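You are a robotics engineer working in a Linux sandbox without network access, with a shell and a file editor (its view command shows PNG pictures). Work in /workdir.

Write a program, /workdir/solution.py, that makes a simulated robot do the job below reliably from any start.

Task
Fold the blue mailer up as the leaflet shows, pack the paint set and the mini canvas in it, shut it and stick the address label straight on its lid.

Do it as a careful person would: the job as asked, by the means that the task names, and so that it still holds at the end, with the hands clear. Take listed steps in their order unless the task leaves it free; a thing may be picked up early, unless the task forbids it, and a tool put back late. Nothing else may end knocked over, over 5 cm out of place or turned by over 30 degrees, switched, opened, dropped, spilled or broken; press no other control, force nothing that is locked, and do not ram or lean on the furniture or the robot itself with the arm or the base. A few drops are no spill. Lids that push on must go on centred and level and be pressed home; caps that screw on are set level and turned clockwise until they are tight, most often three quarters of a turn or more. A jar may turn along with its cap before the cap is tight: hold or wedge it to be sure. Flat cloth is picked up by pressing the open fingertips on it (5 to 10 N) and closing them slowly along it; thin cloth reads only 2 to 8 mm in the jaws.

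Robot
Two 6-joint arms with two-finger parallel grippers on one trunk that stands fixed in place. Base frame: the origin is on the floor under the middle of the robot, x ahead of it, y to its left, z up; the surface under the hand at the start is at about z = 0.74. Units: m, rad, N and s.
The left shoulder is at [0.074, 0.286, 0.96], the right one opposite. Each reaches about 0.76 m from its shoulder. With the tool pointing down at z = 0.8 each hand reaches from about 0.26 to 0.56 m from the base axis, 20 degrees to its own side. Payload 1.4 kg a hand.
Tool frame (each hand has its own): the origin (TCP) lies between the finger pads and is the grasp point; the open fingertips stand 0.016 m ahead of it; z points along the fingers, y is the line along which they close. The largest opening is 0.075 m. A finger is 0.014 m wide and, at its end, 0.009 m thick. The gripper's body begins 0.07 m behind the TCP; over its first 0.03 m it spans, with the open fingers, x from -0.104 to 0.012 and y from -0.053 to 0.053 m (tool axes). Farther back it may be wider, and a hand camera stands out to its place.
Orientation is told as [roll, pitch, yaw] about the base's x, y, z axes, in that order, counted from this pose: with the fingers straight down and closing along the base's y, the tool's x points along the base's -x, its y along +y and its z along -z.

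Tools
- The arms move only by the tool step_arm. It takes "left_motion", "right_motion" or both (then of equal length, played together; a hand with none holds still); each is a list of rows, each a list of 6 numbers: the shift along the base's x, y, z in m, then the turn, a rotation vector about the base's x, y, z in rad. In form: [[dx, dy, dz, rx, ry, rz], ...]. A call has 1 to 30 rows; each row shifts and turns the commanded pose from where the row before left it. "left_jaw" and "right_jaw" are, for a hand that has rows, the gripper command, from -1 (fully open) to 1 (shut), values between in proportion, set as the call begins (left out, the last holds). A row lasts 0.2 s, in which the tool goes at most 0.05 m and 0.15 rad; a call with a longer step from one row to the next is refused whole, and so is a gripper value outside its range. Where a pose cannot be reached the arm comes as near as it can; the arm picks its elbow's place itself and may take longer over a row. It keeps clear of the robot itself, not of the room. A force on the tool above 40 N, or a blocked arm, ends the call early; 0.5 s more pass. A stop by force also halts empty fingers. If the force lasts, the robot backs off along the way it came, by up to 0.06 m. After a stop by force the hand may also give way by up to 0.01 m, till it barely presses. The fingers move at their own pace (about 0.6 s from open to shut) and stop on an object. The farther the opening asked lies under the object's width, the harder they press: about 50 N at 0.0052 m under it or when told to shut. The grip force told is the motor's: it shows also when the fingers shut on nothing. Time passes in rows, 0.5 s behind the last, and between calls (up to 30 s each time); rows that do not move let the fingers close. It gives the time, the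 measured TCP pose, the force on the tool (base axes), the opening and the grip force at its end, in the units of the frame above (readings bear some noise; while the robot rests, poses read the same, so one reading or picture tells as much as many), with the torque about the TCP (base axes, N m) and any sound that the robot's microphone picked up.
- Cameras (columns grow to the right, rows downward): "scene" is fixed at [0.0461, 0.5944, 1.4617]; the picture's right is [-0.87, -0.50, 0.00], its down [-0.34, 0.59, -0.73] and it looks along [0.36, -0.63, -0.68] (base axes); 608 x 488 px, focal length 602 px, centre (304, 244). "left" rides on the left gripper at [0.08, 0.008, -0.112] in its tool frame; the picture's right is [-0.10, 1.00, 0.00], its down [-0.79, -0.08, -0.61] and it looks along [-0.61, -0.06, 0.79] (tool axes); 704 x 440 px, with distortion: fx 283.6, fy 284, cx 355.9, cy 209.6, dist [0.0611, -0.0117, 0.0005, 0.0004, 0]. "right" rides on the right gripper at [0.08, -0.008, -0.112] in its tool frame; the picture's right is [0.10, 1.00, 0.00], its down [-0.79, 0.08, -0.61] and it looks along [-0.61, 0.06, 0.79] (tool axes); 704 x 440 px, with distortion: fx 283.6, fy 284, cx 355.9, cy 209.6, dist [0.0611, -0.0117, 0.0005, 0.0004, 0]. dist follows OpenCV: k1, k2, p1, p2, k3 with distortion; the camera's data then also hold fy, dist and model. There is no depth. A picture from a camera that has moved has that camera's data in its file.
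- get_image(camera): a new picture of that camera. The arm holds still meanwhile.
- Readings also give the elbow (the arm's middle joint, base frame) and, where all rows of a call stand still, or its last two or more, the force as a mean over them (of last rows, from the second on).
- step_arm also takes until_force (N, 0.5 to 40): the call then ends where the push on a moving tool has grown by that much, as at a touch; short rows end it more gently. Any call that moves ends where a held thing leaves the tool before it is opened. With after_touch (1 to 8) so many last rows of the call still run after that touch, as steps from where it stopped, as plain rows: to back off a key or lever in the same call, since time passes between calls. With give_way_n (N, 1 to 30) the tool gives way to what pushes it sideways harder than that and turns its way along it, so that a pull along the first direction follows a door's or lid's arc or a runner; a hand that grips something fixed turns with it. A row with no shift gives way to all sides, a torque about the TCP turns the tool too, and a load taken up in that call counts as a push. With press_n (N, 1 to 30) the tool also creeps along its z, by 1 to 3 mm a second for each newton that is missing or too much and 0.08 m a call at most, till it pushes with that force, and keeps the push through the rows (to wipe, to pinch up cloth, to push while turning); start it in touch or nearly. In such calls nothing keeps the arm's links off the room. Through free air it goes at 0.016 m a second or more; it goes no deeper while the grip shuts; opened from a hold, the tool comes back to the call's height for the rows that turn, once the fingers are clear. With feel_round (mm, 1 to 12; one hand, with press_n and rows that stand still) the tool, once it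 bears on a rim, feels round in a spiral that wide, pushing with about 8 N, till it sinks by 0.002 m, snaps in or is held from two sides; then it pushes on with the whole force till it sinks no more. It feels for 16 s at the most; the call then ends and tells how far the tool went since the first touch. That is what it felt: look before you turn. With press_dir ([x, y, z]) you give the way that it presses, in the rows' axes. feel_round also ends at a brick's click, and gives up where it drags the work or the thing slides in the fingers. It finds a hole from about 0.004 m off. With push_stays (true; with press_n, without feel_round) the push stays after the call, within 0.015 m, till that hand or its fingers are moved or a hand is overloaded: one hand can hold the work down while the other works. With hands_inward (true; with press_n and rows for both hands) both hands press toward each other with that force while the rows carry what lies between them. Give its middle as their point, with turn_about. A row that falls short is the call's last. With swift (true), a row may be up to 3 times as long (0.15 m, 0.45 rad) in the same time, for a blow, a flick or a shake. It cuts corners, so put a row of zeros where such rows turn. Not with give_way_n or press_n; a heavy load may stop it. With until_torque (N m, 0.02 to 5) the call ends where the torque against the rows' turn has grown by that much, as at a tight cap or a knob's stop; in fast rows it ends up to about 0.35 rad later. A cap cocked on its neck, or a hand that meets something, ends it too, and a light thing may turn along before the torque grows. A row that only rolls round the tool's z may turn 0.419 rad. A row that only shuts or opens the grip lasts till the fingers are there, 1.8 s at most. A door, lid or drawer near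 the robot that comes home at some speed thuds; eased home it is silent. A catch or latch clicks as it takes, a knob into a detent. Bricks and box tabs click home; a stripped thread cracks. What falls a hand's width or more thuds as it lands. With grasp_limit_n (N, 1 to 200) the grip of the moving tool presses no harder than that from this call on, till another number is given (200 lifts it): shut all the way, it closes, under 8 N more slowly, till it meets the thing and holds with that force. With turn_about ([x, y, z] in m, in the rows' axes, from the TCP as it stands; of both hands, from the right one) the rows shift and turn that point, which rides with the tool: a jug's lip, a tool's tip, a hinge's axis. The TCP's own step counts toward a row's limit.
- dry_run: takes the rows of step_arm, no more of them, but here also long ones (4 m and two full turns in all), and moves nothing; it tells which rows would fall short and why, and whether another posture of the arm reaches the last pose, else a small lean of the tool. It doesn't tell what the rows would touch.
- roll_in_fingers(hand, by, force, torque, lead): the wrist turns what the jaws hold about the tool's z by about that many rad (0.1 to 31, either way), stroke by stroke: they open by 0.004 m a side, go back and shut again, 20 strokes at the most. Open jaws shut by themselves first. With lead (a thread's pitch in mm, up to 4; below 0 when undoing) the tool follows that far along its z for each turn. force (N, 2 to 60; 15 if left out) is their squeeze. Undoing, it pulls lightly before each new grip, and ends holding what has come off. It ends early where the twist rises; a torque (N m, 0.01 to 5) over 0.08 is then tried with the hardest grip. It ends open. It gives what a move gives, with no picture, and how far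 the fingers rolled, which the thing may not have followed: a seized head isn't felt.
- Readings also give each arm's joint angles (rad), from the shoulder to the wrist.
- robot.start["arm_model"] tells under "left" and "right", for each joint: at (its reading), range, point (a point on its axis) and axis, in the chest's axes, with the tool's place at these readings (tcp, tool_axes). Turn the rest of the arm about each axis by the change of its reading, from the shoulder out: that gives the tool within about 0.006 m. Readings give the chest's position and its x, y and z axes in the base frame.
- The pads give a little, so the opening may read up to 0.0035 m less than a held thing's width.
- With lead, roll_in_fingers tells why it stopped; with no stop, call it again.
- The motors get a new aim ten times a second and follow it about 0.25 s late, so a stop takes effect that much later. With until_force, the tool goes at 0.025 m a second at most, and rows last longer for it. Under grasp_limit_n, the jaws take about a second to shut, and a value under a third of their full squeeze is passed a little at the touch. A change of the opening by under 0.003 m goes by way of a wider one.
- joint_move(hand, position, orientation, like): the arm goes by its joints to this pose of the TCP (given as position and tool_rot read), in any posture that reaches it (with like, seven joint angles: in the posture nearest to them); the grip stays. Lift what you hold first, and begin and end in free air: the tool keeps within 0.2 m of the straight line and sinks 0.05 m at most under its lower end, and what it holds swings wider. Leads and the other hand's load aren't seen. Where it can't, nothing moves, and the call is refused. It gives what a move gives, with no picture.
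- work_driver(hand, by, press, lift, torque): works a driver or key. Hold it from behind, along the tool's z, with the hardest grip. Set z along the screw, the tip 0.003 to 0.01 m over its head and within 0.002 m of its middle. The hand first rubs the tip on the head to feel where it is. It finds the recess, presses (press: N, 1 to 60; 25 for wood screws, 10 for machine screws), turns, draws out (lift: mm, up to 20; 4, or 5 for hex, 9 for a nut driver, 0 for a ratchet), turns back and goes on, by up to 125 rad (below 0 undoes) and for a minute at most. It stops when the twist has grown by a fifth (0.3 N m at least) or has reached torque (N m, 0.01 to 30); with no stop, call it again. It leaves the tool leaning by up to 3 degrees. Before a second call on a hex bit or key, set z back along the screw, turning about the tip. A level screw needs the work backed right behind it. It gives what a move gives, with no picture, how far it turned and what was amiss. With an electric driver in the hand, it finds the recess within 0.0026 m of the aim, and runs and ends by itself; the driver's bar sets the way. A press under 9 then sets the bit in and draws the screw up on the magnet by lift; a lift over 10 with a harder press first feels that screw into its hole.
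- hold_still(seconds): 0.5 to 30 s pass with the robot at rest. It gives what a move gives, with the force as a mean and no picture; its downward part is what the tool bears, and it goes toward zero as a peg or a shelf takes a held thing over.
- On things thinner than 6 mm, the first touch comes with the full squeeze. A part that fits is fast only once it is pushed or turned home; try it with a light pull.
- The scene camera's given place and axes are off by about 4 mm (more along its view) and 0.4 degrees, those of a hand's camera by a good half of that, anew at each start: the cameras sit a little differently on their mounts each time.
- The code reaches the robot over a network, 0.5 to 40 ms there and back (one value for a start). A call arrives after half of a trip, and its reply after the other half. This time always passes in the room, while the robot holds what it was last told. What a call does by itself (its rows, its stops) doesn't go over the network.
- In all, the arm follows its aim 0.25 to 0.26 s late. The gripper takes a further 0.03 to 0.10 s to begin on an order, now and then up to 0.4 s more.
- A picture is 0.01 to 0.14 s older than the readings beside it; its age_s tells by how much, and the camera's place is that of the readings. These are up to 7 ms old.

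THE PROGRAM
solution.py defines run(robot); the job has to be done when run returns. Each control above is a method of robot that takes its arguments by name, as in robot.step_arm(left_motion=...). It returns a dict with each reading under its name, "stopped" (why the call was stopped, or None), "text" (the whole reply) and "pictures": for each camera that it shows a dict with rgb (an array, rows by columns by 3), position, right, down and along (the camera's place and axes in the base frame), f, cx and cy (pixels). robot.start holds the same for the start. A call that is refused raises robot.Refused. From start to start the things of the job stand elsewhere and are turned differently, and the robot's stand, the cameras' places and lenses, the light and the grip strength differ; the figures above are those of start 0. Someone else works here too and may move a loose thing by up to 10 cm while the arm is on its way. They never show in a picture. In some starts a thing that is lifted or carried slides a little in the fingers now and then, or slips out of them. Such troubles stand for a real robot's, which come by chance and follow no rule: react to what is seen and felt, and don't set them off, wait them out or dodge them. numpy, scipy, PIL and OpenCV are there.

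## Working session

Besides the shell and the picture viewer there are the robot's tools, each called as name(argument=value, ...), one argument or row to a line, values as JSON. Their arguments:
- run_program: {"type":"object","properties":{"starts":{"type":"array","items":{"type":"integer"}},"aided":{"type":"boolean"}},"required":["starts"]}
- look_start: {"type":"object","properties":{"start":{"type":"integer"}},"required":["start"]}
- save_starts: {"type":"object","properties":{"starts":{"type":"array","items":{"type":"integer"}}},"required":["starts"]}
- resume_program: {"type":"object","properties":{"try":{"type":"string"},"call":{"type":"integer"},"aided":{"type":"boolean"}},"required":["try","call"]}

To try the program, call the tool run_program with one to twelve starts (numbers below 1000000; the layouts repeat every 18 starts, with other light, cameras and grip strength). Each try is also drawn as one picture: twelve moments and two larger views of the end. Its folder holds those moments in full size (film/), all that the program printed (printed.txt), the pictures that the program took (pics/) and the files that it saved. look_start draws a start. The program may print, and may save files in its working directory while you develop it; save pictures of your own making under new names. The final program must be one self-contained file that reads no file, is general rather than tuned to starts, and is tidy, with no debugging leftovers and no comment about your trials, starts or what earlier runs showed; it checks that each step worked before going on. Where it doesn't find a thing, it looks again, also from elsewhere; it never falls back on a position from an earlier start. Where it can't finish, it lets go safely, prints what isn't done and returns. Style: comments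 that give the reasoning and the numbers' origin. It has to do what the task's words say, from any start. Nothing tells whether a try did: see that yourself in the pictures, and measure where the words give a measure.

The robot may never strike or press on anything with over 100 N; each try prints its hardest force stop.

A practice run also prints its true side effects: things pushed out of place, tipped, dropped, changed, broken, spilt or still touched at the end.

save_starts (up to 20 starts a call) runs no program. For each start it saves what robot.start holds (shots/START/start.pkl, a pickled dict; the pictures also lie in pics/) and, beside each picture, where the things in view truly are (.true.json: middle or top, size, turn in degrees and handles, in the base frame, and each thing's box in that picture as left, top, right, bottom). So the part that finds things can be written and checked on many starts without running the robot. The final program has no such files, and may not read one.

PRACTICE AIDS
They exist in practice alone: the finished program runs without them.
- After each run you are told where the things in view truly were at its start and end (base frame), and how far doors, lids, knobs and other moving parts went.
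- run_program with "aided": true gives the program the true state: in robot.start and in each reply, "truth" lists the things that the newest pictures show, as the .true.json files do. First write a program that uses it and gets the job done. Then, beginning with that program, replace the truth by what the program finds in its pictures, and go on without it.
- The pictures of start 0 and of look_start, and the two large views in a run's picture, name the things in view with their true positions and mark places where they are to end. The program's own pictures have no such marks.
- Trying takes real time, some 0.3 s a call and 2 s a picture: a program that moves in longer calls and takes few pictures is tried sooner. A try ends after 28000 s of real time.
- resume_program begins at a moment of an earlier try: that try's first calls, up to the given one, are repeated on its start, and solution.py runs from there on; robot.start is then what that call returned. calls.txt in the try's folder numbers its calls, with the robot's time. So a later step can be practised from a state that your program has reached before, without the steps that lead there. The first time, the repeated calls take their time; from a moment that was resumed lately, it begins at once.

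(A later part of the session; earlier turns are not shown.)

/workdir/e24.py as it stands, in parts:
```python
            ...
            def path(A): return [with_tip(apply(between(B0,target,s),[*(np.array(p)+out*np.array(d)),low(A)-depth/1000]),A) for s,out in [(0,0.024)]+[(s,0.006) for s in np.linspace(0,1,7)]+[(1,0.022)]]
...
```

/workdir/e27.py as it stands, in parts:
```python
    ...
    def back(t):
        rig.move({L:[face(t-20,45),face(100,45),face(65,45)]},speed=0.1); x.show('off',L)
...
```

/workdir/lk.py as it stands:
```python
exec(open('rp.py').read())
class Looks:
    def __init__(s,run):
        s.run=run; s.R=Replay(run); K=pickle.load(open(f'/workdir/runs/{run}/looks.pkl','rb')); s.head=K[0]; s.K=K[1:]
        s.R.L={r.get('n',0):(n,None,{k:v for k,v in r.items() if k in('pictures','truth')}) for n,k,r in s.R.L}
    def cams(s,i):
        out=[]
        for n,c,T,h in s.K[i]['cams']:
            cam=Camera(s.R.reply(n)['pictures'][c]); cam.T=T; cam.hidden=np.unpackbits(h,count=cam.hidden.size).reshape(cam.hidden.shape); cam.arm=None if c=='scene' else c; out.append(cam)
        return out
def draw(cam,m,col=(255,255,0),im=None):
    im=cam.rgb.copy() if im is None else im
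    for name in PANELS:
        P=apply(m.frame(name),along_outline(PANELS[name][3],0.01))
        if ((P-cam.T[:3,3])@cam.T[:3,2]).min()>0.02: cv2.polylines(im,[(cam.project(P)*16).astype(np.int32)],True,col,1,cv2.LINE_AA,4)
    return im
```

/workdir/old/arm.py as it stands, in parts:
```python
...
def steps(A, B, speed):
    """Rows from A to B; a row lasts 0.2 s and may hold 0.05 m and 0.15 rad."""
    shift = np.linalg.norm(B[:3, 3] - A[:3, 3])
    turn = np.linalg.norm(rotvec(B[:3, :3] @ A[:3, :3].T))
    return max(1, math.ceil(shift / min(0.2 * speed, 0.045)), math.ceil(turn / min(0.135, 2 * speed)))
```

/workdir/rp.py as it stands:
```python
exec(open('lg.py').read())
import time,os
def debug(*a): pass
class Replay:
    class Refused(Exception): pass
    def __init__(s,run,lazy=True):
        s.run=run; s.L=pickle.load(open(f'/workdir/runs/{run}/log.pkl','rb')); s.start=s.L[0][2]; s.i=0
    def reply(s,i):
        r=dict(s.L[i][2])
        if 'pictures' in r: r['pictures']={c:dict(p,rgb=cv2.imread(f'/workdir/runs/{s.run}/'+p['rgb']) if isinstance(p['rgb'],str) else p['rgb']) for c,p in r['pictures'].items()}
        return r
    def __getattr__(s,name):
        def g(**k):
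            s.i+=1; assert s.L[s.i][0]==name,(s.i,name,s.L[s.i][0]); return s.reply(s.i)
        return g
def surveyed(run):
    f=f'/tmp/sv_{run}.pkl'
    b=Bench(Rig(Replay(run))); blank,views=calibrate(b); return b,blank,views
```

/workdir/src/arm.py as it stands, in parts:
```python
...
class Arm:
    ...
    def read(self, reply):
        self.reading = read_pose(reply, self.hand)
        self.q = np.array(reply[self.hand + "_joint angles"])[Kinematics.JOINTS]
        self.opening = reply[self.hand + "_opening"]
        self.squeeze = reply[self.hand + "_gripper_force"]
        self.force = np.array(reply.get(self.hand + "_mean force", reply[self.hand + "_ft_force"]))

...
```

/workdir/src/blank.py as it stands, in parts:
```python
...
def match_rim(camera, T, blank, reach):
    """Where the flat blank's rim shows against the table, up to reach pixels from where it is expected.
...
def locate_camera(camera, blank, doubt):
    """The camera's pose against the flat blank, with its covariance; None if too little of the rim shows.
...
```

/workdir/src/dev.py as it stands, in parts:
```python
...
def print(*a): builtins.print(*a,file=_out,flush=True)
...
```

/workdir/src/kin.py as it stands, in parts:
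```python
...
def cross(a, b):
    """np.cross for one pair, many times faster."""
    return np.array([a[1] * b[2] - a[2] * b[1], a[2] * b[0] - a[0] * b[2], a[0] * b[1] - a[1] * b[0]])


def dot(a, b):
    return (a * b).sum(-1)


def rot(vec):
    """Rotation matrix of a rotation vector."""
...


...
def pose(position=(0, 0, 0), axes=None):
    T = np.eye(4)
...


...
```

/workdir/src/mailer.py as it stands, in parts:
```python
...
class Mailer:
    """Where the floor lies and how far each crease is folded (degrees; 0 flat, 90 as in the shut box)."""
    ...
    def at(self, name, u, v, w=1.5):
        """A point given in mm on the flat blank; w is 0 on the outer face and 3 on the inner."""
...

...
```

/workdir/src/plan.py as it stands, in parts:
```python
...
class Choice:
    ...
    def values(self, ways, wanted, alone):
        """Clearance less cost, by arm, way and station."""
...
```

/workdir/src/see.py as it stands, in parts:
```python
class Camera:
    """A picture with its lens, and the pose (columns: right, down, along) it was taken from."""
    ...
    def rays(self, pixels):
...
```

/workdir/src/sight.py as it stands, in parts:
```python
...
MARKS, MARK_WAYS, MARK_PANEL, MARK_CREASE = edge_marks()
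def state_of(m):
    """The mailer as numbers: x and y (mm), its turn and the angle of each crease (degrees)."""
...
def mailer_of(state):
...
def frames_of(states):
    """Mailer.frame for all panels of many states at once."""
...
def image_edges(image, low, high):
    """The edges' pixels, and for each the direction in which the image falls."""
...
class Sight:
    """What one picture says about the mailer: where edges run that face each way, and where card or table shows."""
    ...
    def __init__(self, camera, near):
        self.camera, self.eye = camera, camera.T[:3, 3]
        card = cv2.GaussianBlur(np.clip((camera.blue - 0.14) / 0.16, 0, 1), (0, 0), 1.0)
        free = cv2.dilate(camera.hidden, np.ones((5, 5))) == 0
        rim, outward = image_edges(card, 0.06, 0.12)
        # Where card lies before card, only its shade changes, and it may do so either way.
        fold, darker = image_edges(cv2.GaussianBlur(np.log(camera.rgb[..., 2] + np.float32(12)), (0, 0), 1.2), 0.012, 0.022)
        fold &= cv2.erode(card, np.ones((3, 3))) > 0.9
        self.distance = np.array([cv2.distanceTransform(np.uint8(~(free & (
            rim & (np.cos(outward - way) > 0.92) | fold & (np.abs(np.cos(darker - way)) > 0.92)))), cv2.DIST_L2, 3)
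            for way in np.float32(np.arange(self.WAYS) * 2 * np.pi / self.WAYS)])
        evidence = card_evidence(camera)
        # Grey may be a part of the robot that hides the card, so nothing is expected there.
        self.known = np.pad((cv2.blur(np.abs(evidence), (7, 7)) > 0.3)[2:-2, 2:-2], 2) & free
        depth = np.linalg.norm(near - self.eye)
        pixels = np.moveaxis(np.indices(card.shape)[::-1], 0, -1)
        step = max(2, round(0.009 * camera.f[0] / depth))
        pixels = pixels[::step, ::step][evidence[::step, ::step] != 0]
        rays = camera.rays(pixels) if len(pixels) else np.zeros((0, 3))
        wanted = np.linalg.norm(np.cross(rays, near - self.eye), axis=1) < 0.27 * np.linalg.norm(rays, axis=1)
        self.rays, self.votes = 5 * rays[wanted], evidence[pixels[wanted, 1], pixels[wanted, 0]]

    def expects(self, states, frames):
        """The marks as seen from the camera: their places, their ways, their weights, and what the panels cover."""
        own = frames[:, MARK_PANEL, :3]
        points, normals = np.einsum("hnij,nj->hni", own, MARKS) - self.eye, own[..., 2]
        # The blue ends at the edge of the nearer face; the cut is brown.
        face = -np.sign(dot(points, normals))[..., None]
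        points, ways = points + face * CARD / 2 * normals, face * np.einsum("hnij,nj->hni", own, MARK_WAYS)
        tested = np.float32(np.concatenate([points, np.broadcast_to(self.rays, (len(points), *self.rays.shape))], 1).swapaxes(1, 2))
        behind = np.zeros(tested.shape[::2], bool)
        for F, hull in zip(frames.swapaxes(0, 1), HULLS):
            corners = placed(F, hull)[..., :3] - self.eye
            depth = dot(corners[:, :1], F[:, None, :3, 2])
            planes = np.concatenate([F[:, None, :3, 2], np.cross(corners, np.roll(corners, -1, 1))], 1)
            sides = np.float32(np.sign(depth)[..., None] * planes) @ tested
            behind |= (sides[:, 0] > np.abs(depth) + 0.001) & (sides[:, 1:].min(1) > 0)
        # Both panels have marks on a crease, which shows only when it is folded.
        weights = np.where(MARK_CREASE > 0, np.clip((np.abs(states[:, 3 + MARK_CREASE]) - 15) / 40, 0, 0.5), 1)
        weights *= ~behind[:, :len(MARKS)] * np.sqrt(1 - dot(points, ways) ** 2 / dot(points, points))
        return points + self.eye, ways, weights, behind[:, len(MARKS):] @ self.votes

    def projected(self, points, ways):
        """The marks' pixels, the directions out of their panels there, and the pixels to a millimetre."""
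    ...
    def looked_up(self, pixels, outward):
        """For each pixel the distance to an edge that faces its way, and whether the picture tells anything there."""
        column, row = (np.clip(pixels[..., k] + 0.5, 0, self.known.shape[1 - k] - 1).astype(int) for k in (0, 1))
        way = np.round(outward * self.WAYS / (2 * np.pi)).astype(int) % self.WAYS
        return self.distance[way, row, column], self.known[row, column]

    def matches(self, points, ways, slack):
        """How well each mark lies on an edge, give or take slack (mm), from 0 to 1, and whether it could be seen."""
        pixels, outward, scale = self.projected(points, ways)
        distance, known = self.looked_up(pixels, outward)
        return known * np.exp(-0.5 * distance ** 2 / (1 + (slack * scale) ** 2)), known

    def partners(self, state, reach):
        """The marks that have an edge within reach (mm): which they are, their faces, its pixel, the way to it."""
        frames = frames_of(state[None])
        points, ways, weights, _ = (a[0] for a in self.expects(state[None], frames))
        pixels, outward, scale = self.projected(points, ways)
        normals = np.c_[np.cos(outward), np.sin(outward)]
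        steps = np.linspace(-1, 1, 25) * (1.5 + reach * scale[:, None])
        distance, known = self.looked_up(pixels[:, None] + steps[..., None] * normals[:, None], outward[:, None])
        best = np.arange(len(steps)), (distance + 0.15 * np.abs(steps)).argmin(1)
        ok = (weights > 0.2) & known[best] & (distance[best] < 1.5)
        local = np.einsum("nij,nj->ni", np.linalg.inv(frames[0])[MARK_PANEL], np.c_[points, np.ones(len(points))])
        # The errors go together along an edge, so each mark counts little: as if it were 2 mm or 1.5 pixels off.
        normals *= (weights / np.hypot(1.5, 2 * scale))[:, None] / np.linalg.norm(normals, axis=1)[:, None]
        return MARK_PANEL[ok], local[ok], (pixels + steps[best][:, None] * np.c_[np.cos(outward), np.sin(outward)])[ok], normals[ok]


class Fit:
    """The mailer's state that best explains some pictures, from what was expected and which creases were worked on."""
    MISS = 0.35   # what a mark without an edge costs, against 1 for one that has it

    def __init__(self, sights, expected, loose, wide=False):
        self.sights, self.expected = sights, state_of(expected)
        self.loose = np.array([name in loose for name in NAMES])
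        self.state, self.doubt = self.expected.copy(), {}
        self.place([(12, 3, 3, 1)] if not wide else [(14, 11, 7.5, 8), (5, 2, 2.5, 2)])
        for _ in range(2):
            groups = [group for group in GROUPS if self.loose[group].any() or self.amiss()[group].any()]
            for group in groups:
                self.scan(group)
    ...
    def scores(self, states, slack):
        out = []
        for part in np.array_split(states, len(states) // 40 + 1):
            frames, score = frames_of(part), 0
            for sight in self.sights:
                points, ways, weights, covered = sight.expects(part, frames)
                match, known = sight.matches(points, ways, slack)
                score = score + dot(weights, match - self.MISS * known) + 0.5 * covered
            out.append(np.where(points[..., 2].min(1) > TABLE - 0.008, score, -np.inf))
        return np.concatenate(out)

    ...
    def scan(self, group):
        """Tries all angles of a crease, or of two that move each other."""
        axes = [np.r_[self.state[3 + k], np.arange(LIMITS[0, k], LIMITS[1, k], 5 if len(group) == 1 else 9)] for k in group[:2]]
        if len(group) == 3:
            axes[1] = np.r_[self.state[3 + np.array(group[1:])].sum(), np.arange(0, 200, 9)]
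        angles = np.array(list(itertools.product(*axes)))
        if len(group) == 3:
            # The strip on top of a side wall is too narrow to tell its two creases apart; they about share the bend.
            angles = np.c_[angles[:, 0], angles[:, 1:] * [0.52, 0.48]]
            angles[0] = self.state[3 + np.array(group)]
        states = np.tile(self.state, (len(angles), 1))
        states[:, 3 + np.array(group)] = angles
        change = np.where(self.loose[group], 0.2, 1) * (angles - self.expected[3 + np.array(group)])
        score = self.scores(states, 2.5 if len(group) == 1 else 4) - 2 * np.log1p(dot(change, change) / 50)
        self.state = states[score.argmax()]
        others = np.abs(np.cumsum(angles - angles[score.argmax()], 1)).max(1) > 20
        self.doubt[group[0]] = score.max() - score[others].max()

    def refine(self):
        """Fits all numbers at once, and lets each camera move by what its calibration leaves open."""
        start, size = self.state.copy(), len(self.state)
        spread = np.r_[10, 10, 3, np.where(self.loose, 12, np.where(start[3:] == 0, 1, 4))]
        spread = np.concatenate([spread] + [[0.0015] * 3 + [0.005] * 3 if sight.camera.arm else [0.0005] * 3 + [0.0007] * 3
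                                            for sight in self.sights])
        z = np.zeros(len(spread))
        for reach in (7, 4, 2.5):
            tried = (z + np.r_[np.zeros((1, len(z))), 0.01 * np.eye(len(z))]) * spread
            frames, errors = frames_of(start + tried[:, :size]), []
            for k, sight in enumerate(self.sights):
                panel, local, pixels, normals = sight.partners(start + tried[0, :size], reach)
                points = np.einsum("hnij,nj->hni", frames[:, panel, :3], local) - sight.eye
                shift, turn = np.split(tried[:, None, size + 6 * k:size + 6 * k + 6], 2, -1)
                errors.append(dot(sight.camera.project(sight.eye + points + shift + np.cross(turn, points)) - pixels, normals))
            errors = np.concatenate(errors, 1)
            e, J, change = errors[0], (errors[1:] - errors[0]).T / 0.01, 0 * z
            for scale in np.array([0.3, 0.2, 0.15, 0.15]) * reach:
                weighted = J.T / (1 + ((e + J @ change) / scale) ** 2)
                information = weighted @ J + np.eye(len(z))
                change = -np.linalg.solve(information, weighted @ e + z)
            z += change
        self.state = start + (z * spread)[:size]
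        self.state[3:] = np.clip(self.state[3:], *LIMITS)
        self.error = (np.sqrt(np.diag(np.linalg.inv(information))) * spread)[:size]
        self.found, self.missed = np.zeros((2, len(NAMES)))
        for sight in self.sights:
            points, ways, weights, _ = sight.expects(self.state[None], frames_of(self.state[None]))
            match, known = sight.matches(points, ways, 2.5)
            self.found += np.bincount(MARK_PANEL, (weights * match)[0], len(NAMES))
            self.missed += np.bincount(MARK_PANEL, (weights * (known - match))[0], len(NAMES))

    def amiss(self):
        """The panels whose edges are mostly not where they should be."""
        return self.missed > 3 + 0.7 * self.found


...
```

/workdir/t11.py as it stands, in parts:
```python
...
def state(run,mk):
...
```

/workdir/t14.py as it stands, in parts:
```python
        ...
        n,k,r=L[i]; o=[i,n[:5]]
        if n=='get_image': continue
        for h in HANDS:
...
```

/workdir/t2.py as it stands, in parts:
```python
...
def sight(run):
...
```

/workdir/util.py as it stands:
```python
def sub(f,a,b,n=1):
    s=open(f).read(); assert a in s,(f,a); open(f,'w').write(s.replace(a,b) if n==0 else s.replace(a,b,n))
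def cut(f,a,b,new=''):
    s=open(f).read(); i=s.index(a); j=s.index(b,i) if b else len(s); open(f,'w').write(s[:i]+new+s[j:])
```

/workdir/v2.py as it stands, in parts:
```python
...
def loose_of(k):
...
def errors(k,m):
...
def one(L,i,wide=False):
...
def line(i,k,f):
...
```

View /workdir/pics/z.png

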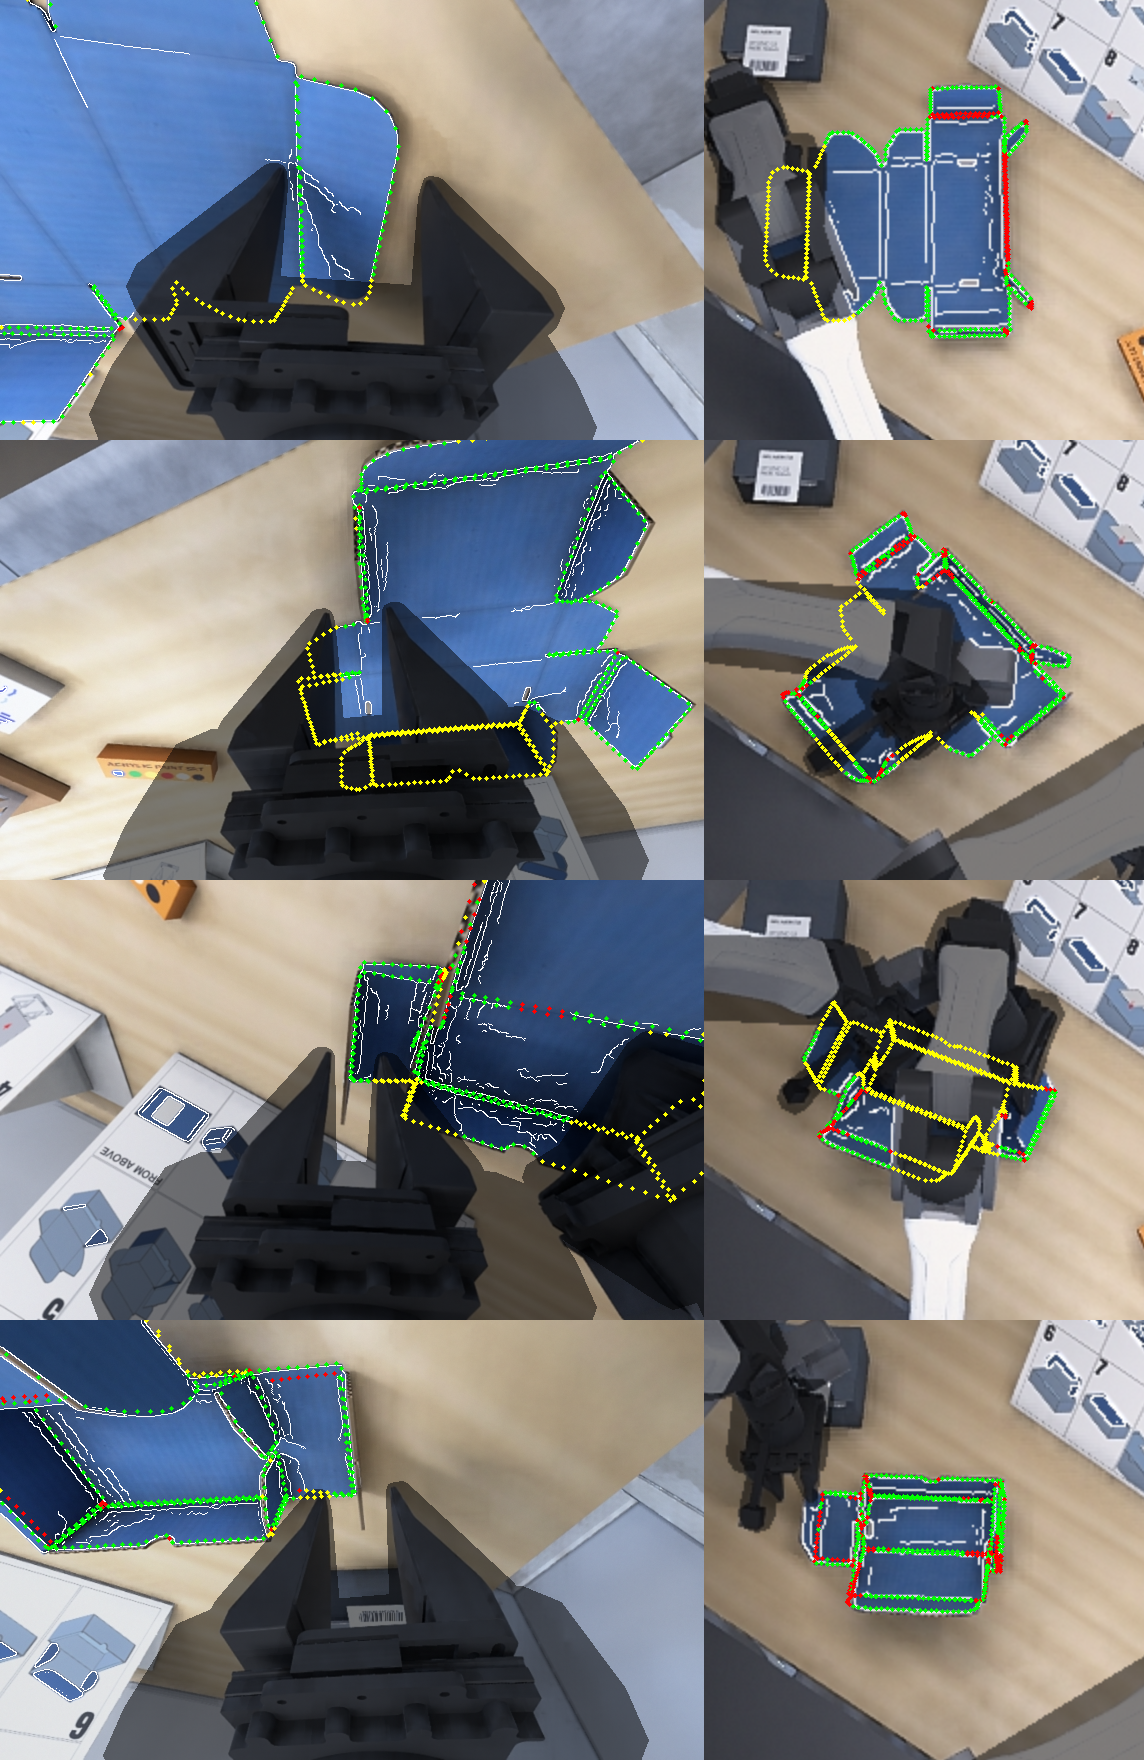

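```bash
cd /workdir; python3 - <<'E'
from util import *
f='src/sight.py'
sub(f,'''        fold, darker = image_edges(cv2.GaussianBlur(np.log(camera.rgb[..., 2] + np.float32(12)), (0, 0), 1.2), 0.012, 0.022)
        fold &= cv2.erode(card, np.ones((3, 3))) > 0.9
        self.distance = np.array([cv2.distanceTransform(np.uint8(~(free & (
            rim & (np.cos(outward - way) > 0.92) | fold & (np.abs(np.cos(darker - way)) > 0.92)))), cv2.DIST_L2, 3)
            for way in np.float32(np.arange(self.WAYS) * 2 * np.pi / self.WAYS)])
''','''        shade = np.log(camera.rgb[..., 2] + np.float32(12))
        fold, darker = image_edges(cv2.GaussianBlur(shade, (0, 0), 1.2) - 0.8 * cv2.GaussianBlur(shade, (0, 0), 3), 0.012, 0.018)
        fold &= free & (cv2.erode(card, np.ones((3, 3))) > 0.9)
        ways = np.float32(np.arange(self.WAYS) * 2 * np.pi / self.WAYS)
        edges = [rim & free & (np.cos(outward - way) > 0.92) for way in ways]
        edges += [fold & (np.abs(np.cos(darker - way)) > 0.92) for way in ways[:self.WAYS // 2]]
        self.distance = np.array([cv2.distanceTransform(np.uint8(~on), cv2.DIST_L2, 3) for on in edges])
''')
sub(f,'''        return self.distance[way, row, column], self.known[row, column]''','''        return self.distance[way, row, column], self.distance[self.WAYS + way % (self.WAYS // 2), row, column], self.known[row, column]''')
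sub(f,'''        distance, known = self.looked_up(pixels, outward)
        return known * np.exp(-0.5 * distance ** 2 / (1 + (slack * scale) ** 2)), known''','''        rim, fold, known = self.looked_up(pixels, outward)
        rim, fold = (np.exp(-0.5 * distance ** 2 / (1 + (slack * scale) ** 2)) for distance in (rim, fold))
        return known * np.maximum(rim, 0.7 * fold), known''')
sub(f,'''        distance, known = self.looked_up(pixels[:, None] + steps[..., None] * normals[:, None], outward[:, None])
''','''        rim, fold, known = self.looked_up(pixels[:, None] + steps[..., None] * normals[:, None], outward[:, None])
        distance = np.minimum(rim, fold + 0.4)
''')
sub(f,'''        weights *= ~behind[:, :len(MARKS)] * np.sqrt(1 - dot(points, ways) ** 2 / dot(points, points))
''','''        weights *= ~behind[:, :len(MARKS)] * np.sqrt(1 - dot(points, ways) ** 2 / dot(points, points))
        # A panel that is seen from its edge shows no blue: at 0.05 m across, it has to span some pixels.
        weights *= np.minimum(1, 0.05 * self.camera.f[0] / 6 * np.abs(dot(points, normals)) / dot(points, points))
''')
sub(f,'''            angles[0] = self.state[3 + np.array(group)]
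''','''            angles[0] = self.state[3 + np.array(group)]
            # Unless the outer wall is up and holds it, the inner one springs back.
            angles = angles[(angles[:, 0] > 70) | (angles[:, 1:].sum(1) < 135)]
''')
sub(f,'''- 2 * np.log1p(dot(change, change) / 50)''','''- 3.5 * np.log1p(dot(change, change) / 50)''')
sub(f,'np.where(self.loose[group], 0.2, 1)','np.where(self.loose[group], 0.1, 1)')
sub(f,'self.missed > 3 + 0.7 * self.found','self.missed > 4 + self.found')
E
cat > v4.py <<'E'
exec(open('v2.py').read().split("if __name__")[0])
cv2.setNumThreads(1)
def job(run):
    L=Looks(run); out=[]; last=None; own=None
    for i,k in enumerate(L.K):
        if k['by']=='Crease.run' and i%STEP: continue
        if (k['tilt'] or 0)>8: continue
        t=time.process_time(); f,c=one(L,i); p,y,e=errors(k,f.mailer)
        out.append(dict(run=run,i=i,by=k['by'],p=p,y=y,e=e,line=line(i,k,f),t=time.process_time()-t,found=f.found.sum(),missed=f.missed.sum(),err=f.error,doubt=f.doubt,loose=loose_of(k),amiss=f.amiss()))
    return out
if __name__=='__main__':
    import multiprocessing as mp
    STEP=int(sys.argv[1]); runs=[r[5:] for a in sys.argv[2:] for r in sorted(glob.glob('runs/'+a+'*')) if os.path.exists(r+'/looks.pkl')]
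    with mp.Pool(2) as P: R=sum(P.map(job,runs,1),[])
    pickle.dump(R,open('/tmp/v4.pkl','wb'))
    d=np.array([np.linalg.norm(r['p']) for r in R]); a=np.array([max(map(abs,r['e'].values()),default=0) for r in R])
    print(len(R),'t',np.mean([r['t'] for r in R]).round(2),'pos',np.percentile(d,[50,90,98]).round(1),'ang',np.percentile(a,[50,80,90,98]).round(1),'bad',((d>6)|(a>15)).sum())
    for r,x,y in zip(R,d,a):
        if x>6 or y>15: print(r['run'][1:3]+r['run'][9:],r['line'][:170])
E
export OMP_NUM_THREADS=1 OPENBLAS_NUM_THREADS=1; time python3 v4.py 3 085
```

```text
258 t 0.54 pos [1.4 4.4 7.4] ang [ 3.4  9.1 45.8 87.3] bad 44
8565 29 Ear.run d=[1.7 0.8] y=-0.4 fit=212/62 s=[1.2 1.5 0.3] frontE-:-87 | frontE-?2
8565 37 Ear.run d=[-1.4 -0.1] y=-0.3 fit=187/74 s=[1.3 1.2 0.3] backE+:-86 | backE+?2
8565 39 RollOver. d=[-1.6 -1.8] y=-0.0 fit=117/55 s=[1.3 1.5 0.4] inner-:42 | back?34 outer-?5
8565 41 Bench.do d=[-5.3 -1. ] y=-0.4 fit=161/84 s=[1.4 1.3 0.4] inner-:-4 inner+:25 | 
8565 43 Bench.do d=[-2.8 -2.8] y=0.2 fit=188/99 s=[1.3 1.3 0.4] inner+:29 front:4 | outer+?9
8565 44 Bench.arr d=[0.1 4.5] y=-0.9 fit=147/91 s=[1.3 1.3 0.4] inner+:-25 outer+:-25 | 
8565 46 RollOver. d=[58.4  1. ] y=-0.4 fit=128/179 s=[1.6 1.3 0.6] inner+:181 outer+:75 lid:5 | back?11 tuck?14 outer+?3 outer-?14 wing-?11 frontE-?6 backE-?0
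8565 61 Shut.run d=[-0.8  1. ] y=-1.1 fit=66/44 s=[1.7 1.7 0.7] wing-:16 front:12 | back?51 tuck?12 outer+?5 wing+?9
8565 62 Shut.run d=[-36.6  78.4] y=-22.5 fit=4/67 s=[6.3 9.5 3. ] wing-:16 lid:28 tuck:-77 | back?19 front?7 tuck?16 outer+?8 wing+?8
8566 29 Ear.run d=[1.2 0.7] y=-0.3 fit=241/75 s=[1.  1.2 0.3] frontE+:-85 | back?35 frontE+?2
8566 30 Ear.run d=[-1.7  0.3] y=0.2 fit=236/84 s=[1.  1.2 0.3] frontE-:-86 | frontE-?1
8566 32 BackWall. d=[ 1.4 -0.7] y=-0.3 fit=242/92 s=[1.1 1.  0.2] backE+:4 backE-:45 | back?49 tuck?55 backE+?13 backE-?0
8566 34 Ear.run d=[2.5 0.1] y=0.0 fit=187/71 s=[1.2 1.2 0.3] backE+:-85 | backE+?0
8566 36 Ear.run d=[-0.2  0. ] y=-0.5 fit=225/73 s=[1.1 1.2 0.3] backE-:-85 | backE-?1
8566 37 Bench.do d=[-0.7 -2.4] y=-1.2 fit=111/55 s=[1.2 1.4 0.5] backE-:8 outer+:-31 | outer+?7
8566 38 Bench.do d=[-113.4    4.5] y=-72.8 fit=45/251 s=[2.  2.2 0.9] lid:-39 inner+:-47 front:6 | back?13 front?43 tuck?11 outer+?2 outer-?7 wing-?13 frontE+?4 frontE-?9 back
8567 9 Crease.ru d=[-0.1 -0.2] y=-0.3 fit=194/46 s=[1.1 1.  0.2] frontE+:14 frontE-:26 | front?16 frontE+?1
8567 32 BackWall. d=[-2.7  0.7] y=-0.1 fit=217/146 s=[1.1 1.1 0.3] backE+:8 lid:-6 tuck:28 backE-:50 | back?53 tuck?30 backE+?5 backE-?0
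8567 34 Ear.run d=[0.4 0.8] y=0.0 fit=166/68 s=[1.3 1.3 0.3] backE+:-86 wing+:4 lid:9 | tuck?21 wing-?13 backE+?0
8567 37 RollOver. d=[1.3 1.2] y=0.4 fit=99/53 s=[1.8 1.5 0.6] inner-:41 | outer-?0
8568 6 Crease.ru d=[ 1.5 -5.9] y=-0.7 fit=50/9 s=[2.  1.6 0.5]  | outer-?11
8568 24 Crease.ru d=[-5.9  2.8] y=-0.7 fit=171/119 s=[1.2 1.2 0.3] wing+:-5 | wing+?23
8568 29 Ear.run d=[-5.1  0.9] y=-0.1 fit=243/114 s=[1.  1.3 0.2] frontE+:-86 | frontE+?4
8568 33 Bench.do d=[-2.3  4.8] y=2.9 fit=100/109 s=[1.6 2.4 0.7] backE-:14 wing-:7 back:25 backE+:14 wing+:4 front:-8 lid:-20 tuck:-24 | back?13 front?15 tuck?12 outer-?19 win
8568 35 Ear.run d=[ 6.1 -0.8] y=-0.4 fit=235/142 s=[1.  1.3 0.3] backE-:-83 wing-:-5 wing+:-5 | outer-?22 backE-?2 tilt1
8568 37 Ear.run d=[4.7 8.1] y=-0.2 fit=222/185 s=[1.  1.3 0.3] inner+:4 wing+:4 | back?73 backE+?3 front?33
8568 38 RollOver. d=[3.1 4.9] y=0.2 fit=157/110 s=[1.1 1.5 0.4] inner-:-6 outer-:-23 | back?33 front?32 outer-?6
8568 43 Bench.do d=[-7.1 -2.3] y=1.3 fit=171/70 s=[1.  1.4 0.4] backE+:-5 outer+:-7 frontE+:-5 | outer+?23
8568 44 Bench.do d=[123.9  13.2] y=-33.3 fit=28/158 s=[3.8 3.9 0.9] inner-:-118 inner+:32 back:-73 backE+:-7 outer+:17 front:-87 lid:52 | back?17 front?25 tuck?8 outer-?17 win
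8568 46 RollOver. d=[-5.9 -2.9] y=0.3 fit=203/115 s=[1.1 1.5 0.4] inner-:-15 outer-:-7 lid:-5 | back?55 outer+?9 outer-?3 wing+?16 frontE-?9 backE+?7 backE-?8
8568 47 RollOver. d=[-6.8 -1.9] y=0.9 fit=186/87 s=[1.  1.5 0.3] inner-:17 inner+:-9 frontE+:-5 lid:-5 | outer-?1 frontE+?10
8568 48 RollOver. d=[-5.4 -2.1] y=0.8 fit=188/76 s=[1.3 1.6 0.4] inner-:-48 wing+:6 lid:-5 | back?52 outer+?18 outer-?1
8570 31 Ear.run d=[-0.5 -0.7] y=-0.1 fit=162/79 s=[1.4 1.2 0.3] inner-:-15 frontE+:11 backE+:-80 | back?40 backE+?1
8570 33 Ear.run d=[2.9 0.3] y=0.6 fit=177/134 s=[1.2 1.3 0.4] outer-:-17 backE-:-71 inner-:-6 frontE+:6 back:13 inner+:4 | back?47 outer+?8 outer-?2 wing+?6 wing-?22 backE+?8 
8571 12 Crease.ru d=[ 0.9 -0.3] y=-0.2 fit=200/35 s=[1.  1.1 0.2] frontE+:31 | frontE+?0 frontE-?1
8571 31 Bench.do d=[1. 1.] y=-0.0 fit=182/54 s=[1.4 1.3 0.3] frontE+:-71 | frontE+?5
8572 33 Bench.do d=[ 0.4 -0.3] y=-0.2 fit=256/85 s=[1.  1.5 0.2] frontE+:-109 | 
8573 31 Ear.run d=[-0.1  2.2] y=0.6 fit=224/62 s=[1.1 1.4 0.3] frontE-:-87 | frontE-?1
8573 32 Ear.run d=[0.7 1.2] y=1.0 fit=212/85 s=[1.  1.3 0.3] frontE+:-87 | frontE+?0
8573 34 BackWall. d=[1.  0.1] y=1.0 fit=245/90 s=[1.  0.9 0.2] backE+:50 backE-:7 | back?54 tuck?51 backE+?1 backE-?13
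8573 36 Bench.do d=[-2.8  0.3] y=0.9 fit=218/73 s=[1.2 1.1 0.3] backE-:-115 | 
8574 29 Ear.run d=[ 0.6 -0.4] y=0.8 fit=232/54 s=[1.6 1.2 0.3] frontE+:-86 | frontE+?2
8574 35 Ear.run d=[1.5 0.9] y=1.0 fit=197/69 s=[1.4 1.3 0.3] backE+:-85 | backE+?1
8574 37 Ear.run d=[-1.5 -0.5] y=0.2 fit=236/102 s=[1.2 1.2 0.3] backE-:-85 | backE-?1<string>:1197: RuntimeWarning: overflow encountered in square
<string>:1197: RuntimeWarning: overflow encountered in square

real	1m16.639s
user	2m17.365s
sys	0m2.700s
```

```bash
cd /workdir; python3 v3.py 085_start68 24 37 085_start65 61 085_start70 33
```

```text
24 Crease.ru d=[-5.9  2.8] y=-0.7 fit=171/119 s=[1.2 1.2 0.3] wing+:-5 | wing+?23
37 Ear.run d=[4.7 8.1] y=-0.2 fit=222/185 s=[1.  1.3 0.3] inner+:4 wing+:4 | back?73 backE+?3 front?33
61 Shut.run d=[-0.8  1. ] y=-1.1 fit=66/44 s=[1.7 1.7 0.7] wing-:16 front:12 | back?51 tuck?12 outer+?5 wing+?9
33 Ear.run d=[2.9 0.3] y=0.6 fit=177/134 s=[1.2 1.3 0.4] outer-:-17 backE-:-71 inner-:-6 frontE+:6 back:13 inner+:4 | back?47 outer+?8 outer-?2 wing+?6 wing-?22 backE+?8 backE-?2
```

View /workdir/pics/z.png

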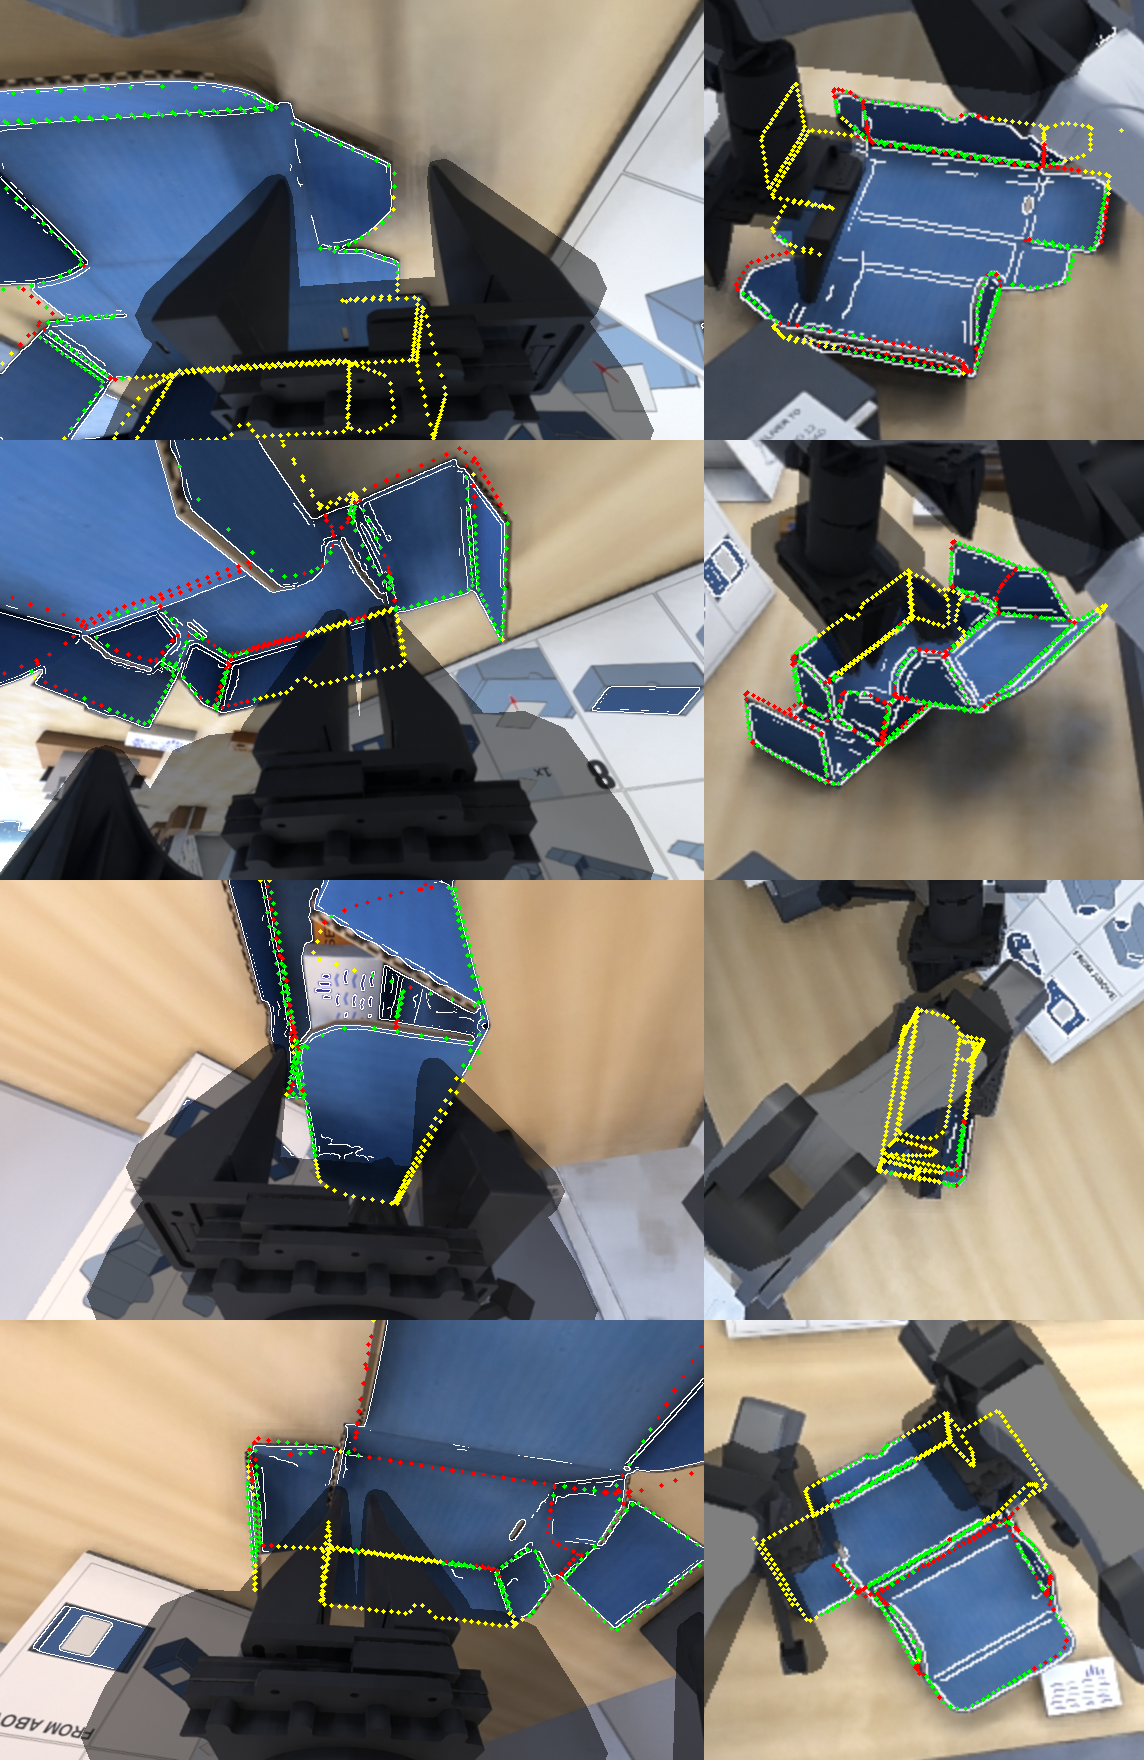

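```bash
cd /workdir; python3 - <<'E'
from util import *
f='src/sight.py'
sub(f,'''[[0.0015] * 3 + [0.005] * 3 if sight.camera.arm else [0.0005] * 3 + [0.0007] * 3
                                            for sight in self.sights])''','''[self.PLAY[sight.camera.arm is None] for sight in self.sights])''')
sub(f,'''against 1 for one that has it
''','''against 1 for one that has it
    PLAY = np.repeat([(0.003, 0.012), (0.0005, 0.0007)], 3, 1)   # m and rad, for a hand's camera and the fixed one
''')
sub(f,'''        self.state = start + (z * spread)[:size]
''','''        self.state, self.nudges = start + (z * spread)[:size], (z * spread)[size:].reshape(-1, 6)
''')
sub(f,'''                panel, local, pixels, normals = sight.partners(start + tried[0, :size], reach)
''','''                sight.nudge(tried[0, size + 6 * k:size + 6 * k + 6])
                panel, local, pixels, normals = sight.partners(start + tried[0, :size], reach)
''')
sub(f,'''np.split(tried[:, None, size + 6 * k:size + 6 * k + 6], 2, -1)''','''np.split((tried - tried[0])[:, None, size + 6 * k:size + 6 * k + 6], 2, -1)''')
sub(f,'''sight.eye + points + shift + np.cross(turn, points))''','''sight.eye + points - shift - np.cross(turn, points))''')
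sub(f,'''        z = np.zeros(len(spread))
''','''        z = np.r_[0 * start, np.ravel([sight.step for sight in self.sights])] / spread
''')
sub(f,'''        for sight in self.sights:
            points, ways, weights, _ = sight.expects(self.state[None], frames_of(self.state[None]))
            match, known = sight.matches(points, ways, 2.5)
''','''        for sight, step in zip(self.sights, self.nudges):
            sight.nudge(step)
            points, ways, weights, _ = sight.expects(self.state[None], frames_of(self.state[None]))
            match, known = sight.matches(points, ways, 2.5)
''')
sub(f,'''        self.camera, self.eye = camera, camera.T[:3, 3]
''','''        self.camera, self.calibrated = camera, camera.T
        self.nudge(np.zeros(6))
''')
sub(f,'''        self.rays, self.votes = 5 * rays[wanted], evidence[pixels[wanted, 1], pixels[wanted, 0]]
''','''        self.rays, self.votes = 5 * rays[wanted] @ camera.T[:3, :3], evidence[pixels[wanted, 1], pixels[wanted, 0]]

    def nudge(self, step):
        """Sets the camera off from its calibrated pose by a shift and a turn (base axes)."""
        self.step, self.eye = step, self.calibrated[:3, 3] + step[:3]
        self.camera.T = pose(self.eye, rot(step[3:]) @ self.calibrated[:3, :3])
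''')
sub(f,'''        tested = np.float32(np.concatenate([points, np.broadcast_to(self.rays, (len(points), *self.rays.shape))], 1).swapaxes(1, 2))''','''        rays = np.broadcast_to(self.rays @ self.camera.T[:3, :3].T, (len(points), *self.rays.shape))
        tested = np.float32(np.concatenate([points, rays], 1).swapaxes(1, 2))''')
sub(f,'''np.array([cv2.distanceTransform(np.uint8(~on), cv2.DIST_L2, 3) for on in edges])''','''np.minimum([cv2.distanceTransform(np.uint8(~on), cv2.DIST_L2, 3) for on in edges], 999)''')
E
cat > v5.py <<'E'
exec(open('v2.py').read().split("if __name__")[0])
cv2.setNumThreads(1)
Fit.PLAY=np.repeat([(0.006,0.03),(0.0003,0.0003)],3,1)
def job(run):
    L=Looks(run); out=[]
    for i,k in enumerate(L.K):
        if (k['by']=='Crease.run' and i%3) or (k['tilt'] or 0)>1 or len(k['cams'])<2: continue
        m=Mailer(*k['after']); c=L.cams(i); S=[Sight(x,m.at('floor',0,40)) for x in c]
        f=Fit.__new__(Fit); f.sights=S; f.state=state_of(m); f.loose=np.zeros(17,bool); f.refine(); f.refine(); f.mailer=mailer_of(f.state)
        tip=S[0].calibrated[:3,:3]@np.array([0,0.0,0.14]); n=f.nudges[0]
        out.append((i,c[0].arm[0],(n[:3]+np.cross(n[3:],tip))*1000,np.degrees(n[3:]),errors(k,f.mailer)[0],f.found.sum(),f.missed.sum()))
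    return run,out
if __name__=='__main__':
    import multiprocessing as mp
    runs=[r[5:] for a in sys.argv[1:] for r in sorted(glob.glob('runs/'+a+'*')) if os.path.exists(r+'/looks.pkl')]
    with mp.Pool(2) as P: R=P.map(job,runs,1)
    pickle.dump(R,open('/tmp/v5.pkl','wb'))
    for run,o in R:
        s=run+' d %.1f miss %.2f'%(np.median([np.linalg.norm(x[4]) for x in o]),np.median([x[6]/x[5] for x in o]))
        for h in 'lr':
            v=np.array([x[2] for x in o if x[1]==h]); a=np.array([x[3] for x in o if x[1]==h])
            if len(v): s+=f' | {h}{len(v)} {np.median(v,0).round(1)} sd{(1.48*np.median(abs(v-np.median(v,0)),0)).round(1)} r{np.median(np.linalg.norm(a,axis=1)):.1f}'
        print(s)
E
export OMP_NUM_THREADS=1 OPENBLAS_NUM_THREADS=1; time python3 v5.py 085 084
```

```text
multiprocessing.pool.RemoteTraceback: 
"""
Traceback (most recent call last):
  File "/workdir/v5.py", line 9, in job
    f=Fit.__new__(Fit); f.sights=S; f.state=state_of(m); f.loose=np.zeros(17,bool); f.refine(); f.refine(); f.mailer=mailer_of(f.state)
                                                                                    ~~~~~~~~^^
  File "<string>", line 1294, in refine
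ValueError: all the input arrays must have same number of dimensions, but the array at index 0 has 1 dimension(s) and the array at index 1 has 3 dimension(s)
"""

The above exception was the direct cause of the following exception:

Traceback (most recent call last):
  File "/workdir/v5.py", line 16, in <module>
    with mp.Pool(2) as P: R=P.map(job,runs,1)
                            ~~~~~^^^^^^^^^^^^
ValueError: all the input arrays must have same number of dimensions, but the array at index 0 has 1 dimension(s) and the array at index 1 has 3 dimension(s)

real	0m2.786s
user	0m4.367s
sys	0m0.676s
```

```bash
cd /workdir; sed -i 's/self.PLAY\[sight.camera.arm is None\]/self.PLAY[int(sight.camera.arm is None)]/' src/sight.py; export OMP_NUM_THREADS=1 OPENBLAS_NUM_THREADS=1; time python3 v5.py 085 084; grep -h calibration runs/085*/out.txt
```

```text
085_start65 d 2.5 miss 0.41 | l6 [-0.6 -1.1  0.8] sd[1.5 0.4 1.2] r0.7 | r40 [ 0.1 -0.2 -0.8] sd[1.5 2.6 1.9] r0.6
085_start66 d 1.5 miss 0.28 | l4 [1.2 1.2 1.1] sd[1.5 0.7 1.2] r0.2 | r18 [-0.3 -0.4  0.7] sd[0.9 1.9 0.7] r0.4
085_start67 d 1.9 miss 0.32 | l14 [-0.9 -1.   0.3] sd[1.1 2.1 1.2] r0.5 | r14 [-0.1 -1.1  0.8] sd[2.5 1.9 1.7] r0.5
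085_start68 d 7.7 miss 0.33 | l7 [-1.7  6.3  1.4] sd[2.3 2.2 1. ] r0.7 | r25 [-2.2  3.1  0.1] sd[2.4 3.  1.5] r0.7
085_start69 d 1.5 miss 0.29 | l9 [-0.1  1.1  1.6] sd[1.2 1.9 0.9] r0.5 | r5 [ 1.7 -1.2  2.3] sd[1.2 3.7 2.2] r0.6
085_start70 d 1.7 miss 0.39 | l14 [ 0.2  1.1 -0.5] sd[1.7 0.7 1.7] r0.5 | r15 [-0.3 -0.3  1.5] sd[1.2 1.9 1.3] r0.5
085_start71 d 1.4 miss 0.24 | l3 [-0.4  0.   1.4] sd[1.4 1.5 0.1] r0.6 | r10 [ 0.9 -1.7  1.2] sd[0.9 0.8 1.1] r0.4
085_start72 d 1.2 miss 0.27 | l5 [1.  1.2 0.6] sd[0.5 1.2 0.9] r0.7 | r11 [0.8 1.1 1.4] sd[1.9 0.4 0.7] r0.5
085_start73 d 1.0 miss 0.24 | l1 [1.6 0.3 0.5] sd[0. 0. 0.] r0.4 | r18 [ 0.4 -0.8  0.6] sd[1.2 1.9 1.1] r0.5
085_start74 d 1.7 miss 0.37 | l17 [-1.7 -0.3  0.4] sd[1.2 2.2 1.2] r0.5 | r19 [-1.2 -0.8  0.3] sd[2.1 1.4 0.8] r0.4
084_start54 d 0.8 miss 0.23 | l4 [0.9 0.1 0.4] sd[0.6 0.7 1. ] r0.4 | r3 [ 1.  -0.9  1.6] sd[0.5 1.9 0.2] r0.5
084_start55 d 1.4 miss 0.30 | l9 [-1.2 -0.7 -0.6] sd[0.5 1.2 0.9] r0.6 | r26 [-0.5 -0.7  0.4] sd[1.7 1.3 1.3] r0.6
084_start56 d 1.6 miss 0.34 | l14 [-0.7 -0.3 -0.8] sd[0.8 1.8 2.1] r0.6 | r24 [-0.1 -0.5 -0.6] sd[1.1 1.8 2. ] r0.6
084_start57 d 2.6 miss 0.36 | l4 [-0.5 -2.3  0.1] sd[0.6 1.5 1. ] r0.6 | r18 [-0.3 -1.6  1.2] sd[1.6 1.9 1.7] r0.7
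084_start58 d 1.3 miss 0.25 | l10 [-0.  -0.8  1.8] sd[1.  1.1 1. ] r0.6 | r19 [ 0.3 -0.4  0.5] sd[1.  1.3 0.8] r0.5
084_start59 d 2.1 miss 0.34 | l12 [-0.7 -0.8 -0.2] sd[1.3 2.  0.9] r0.5 | r21 [ 0.1 -0.5  0.5] sd[1.9 1.7 1.5] r0.5
084_start60 d 1.0 miss 0.27 | l10 [0.  1.3 0.5] sd[0.9 1.3 1. ] r0.3 | r28 [-0.4  1.3 -0.2] sd[0.9 0.9 1.4] r0.3
084_start61 d 2.4 miss 0.31 | l6 [ 0.1 -2.5 -0.5] sd[2.5 0.7 1.1] r0.5 | r17 [ 0.8 -1.3  0.5] sd[1.4 1.8 1.7] r0.5
084_start62 d 1.2 miss 0.29 | l9 [-0.4  1.   0.9] sd[0.6 0.8 1.5] r0.5 | r14 [-1.2  1.   1.8] sd[1.5 1.3 0.4] r0.4
084_start64 d 1.6 miss 0.30 | l7 [-0.9  0.4  0.7] sd[1.6 0.5 1.2] r0.5 | r30 [-1.5  0.1  0.1] sd[0.9 1.  1. ] r0.4
calibration 33 35 [1.27 1.3  1.55 1.36 1.75 1.57]
calibration 34 35 [1.21 1.38 1.42 1.4  1.44 1.6 ]
calibration 33 34 [1.36 1.63 1.37 3.83 2.1  1.99]
calibration 32 35 [1.35 1.19 1.35 1.18 1.75 1.41]
calibration 34 35 [1.45 1.79 1.59 1.29 1.69 1.57]
calibration 34 35 [1.53 1.94 1.81 1.83 3.96 2.82]
calibration 33 35 [1.65 1.54 1.22 1.23 1.77 1.91]
calibration 33 34 [1.82 1.29 1.2  1.15 1.72 1.65]
calibration 32 34 [1.6  1.4  1.08 1.09 1.64 1.75]
calibration 32 34 [1.67 1.51 1.08 1.21 1.45 1.8 ]
real	1m1.674s
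user	1m54.277s
sys	0m2.501s
```

```bash
cd /workdir; cat > v6.py <<'E'
exec(open('lk.py').read())
R=Replay('085_start68'); L=Looks('085_start68')
n=[i for i,(a,k,r) in enumerate(R.L) if a=='get_image'][0]
c=Camera(R.reply(n)['pictures']['scene']); blank=L.K[0]['before'][0]
print(np.abs(L.head['scene']-c.T).max(), c.T[:3,3], locate_camera(c,blank,0.02) is None)
T=c.T
for reach in (14,9,5): print(len(match_rim(c,T,blank,reach)[0]))
im=draw(c,Mailer(blank)); cv2.imwrite('pics/z.png',cv2.resize(im,None,fx=1.5,fy=1.5)[...,::-1])
E
python3 v6.py
```

```text
0.0 [0.29 0.65 1.4 ] True
57
57
57
```

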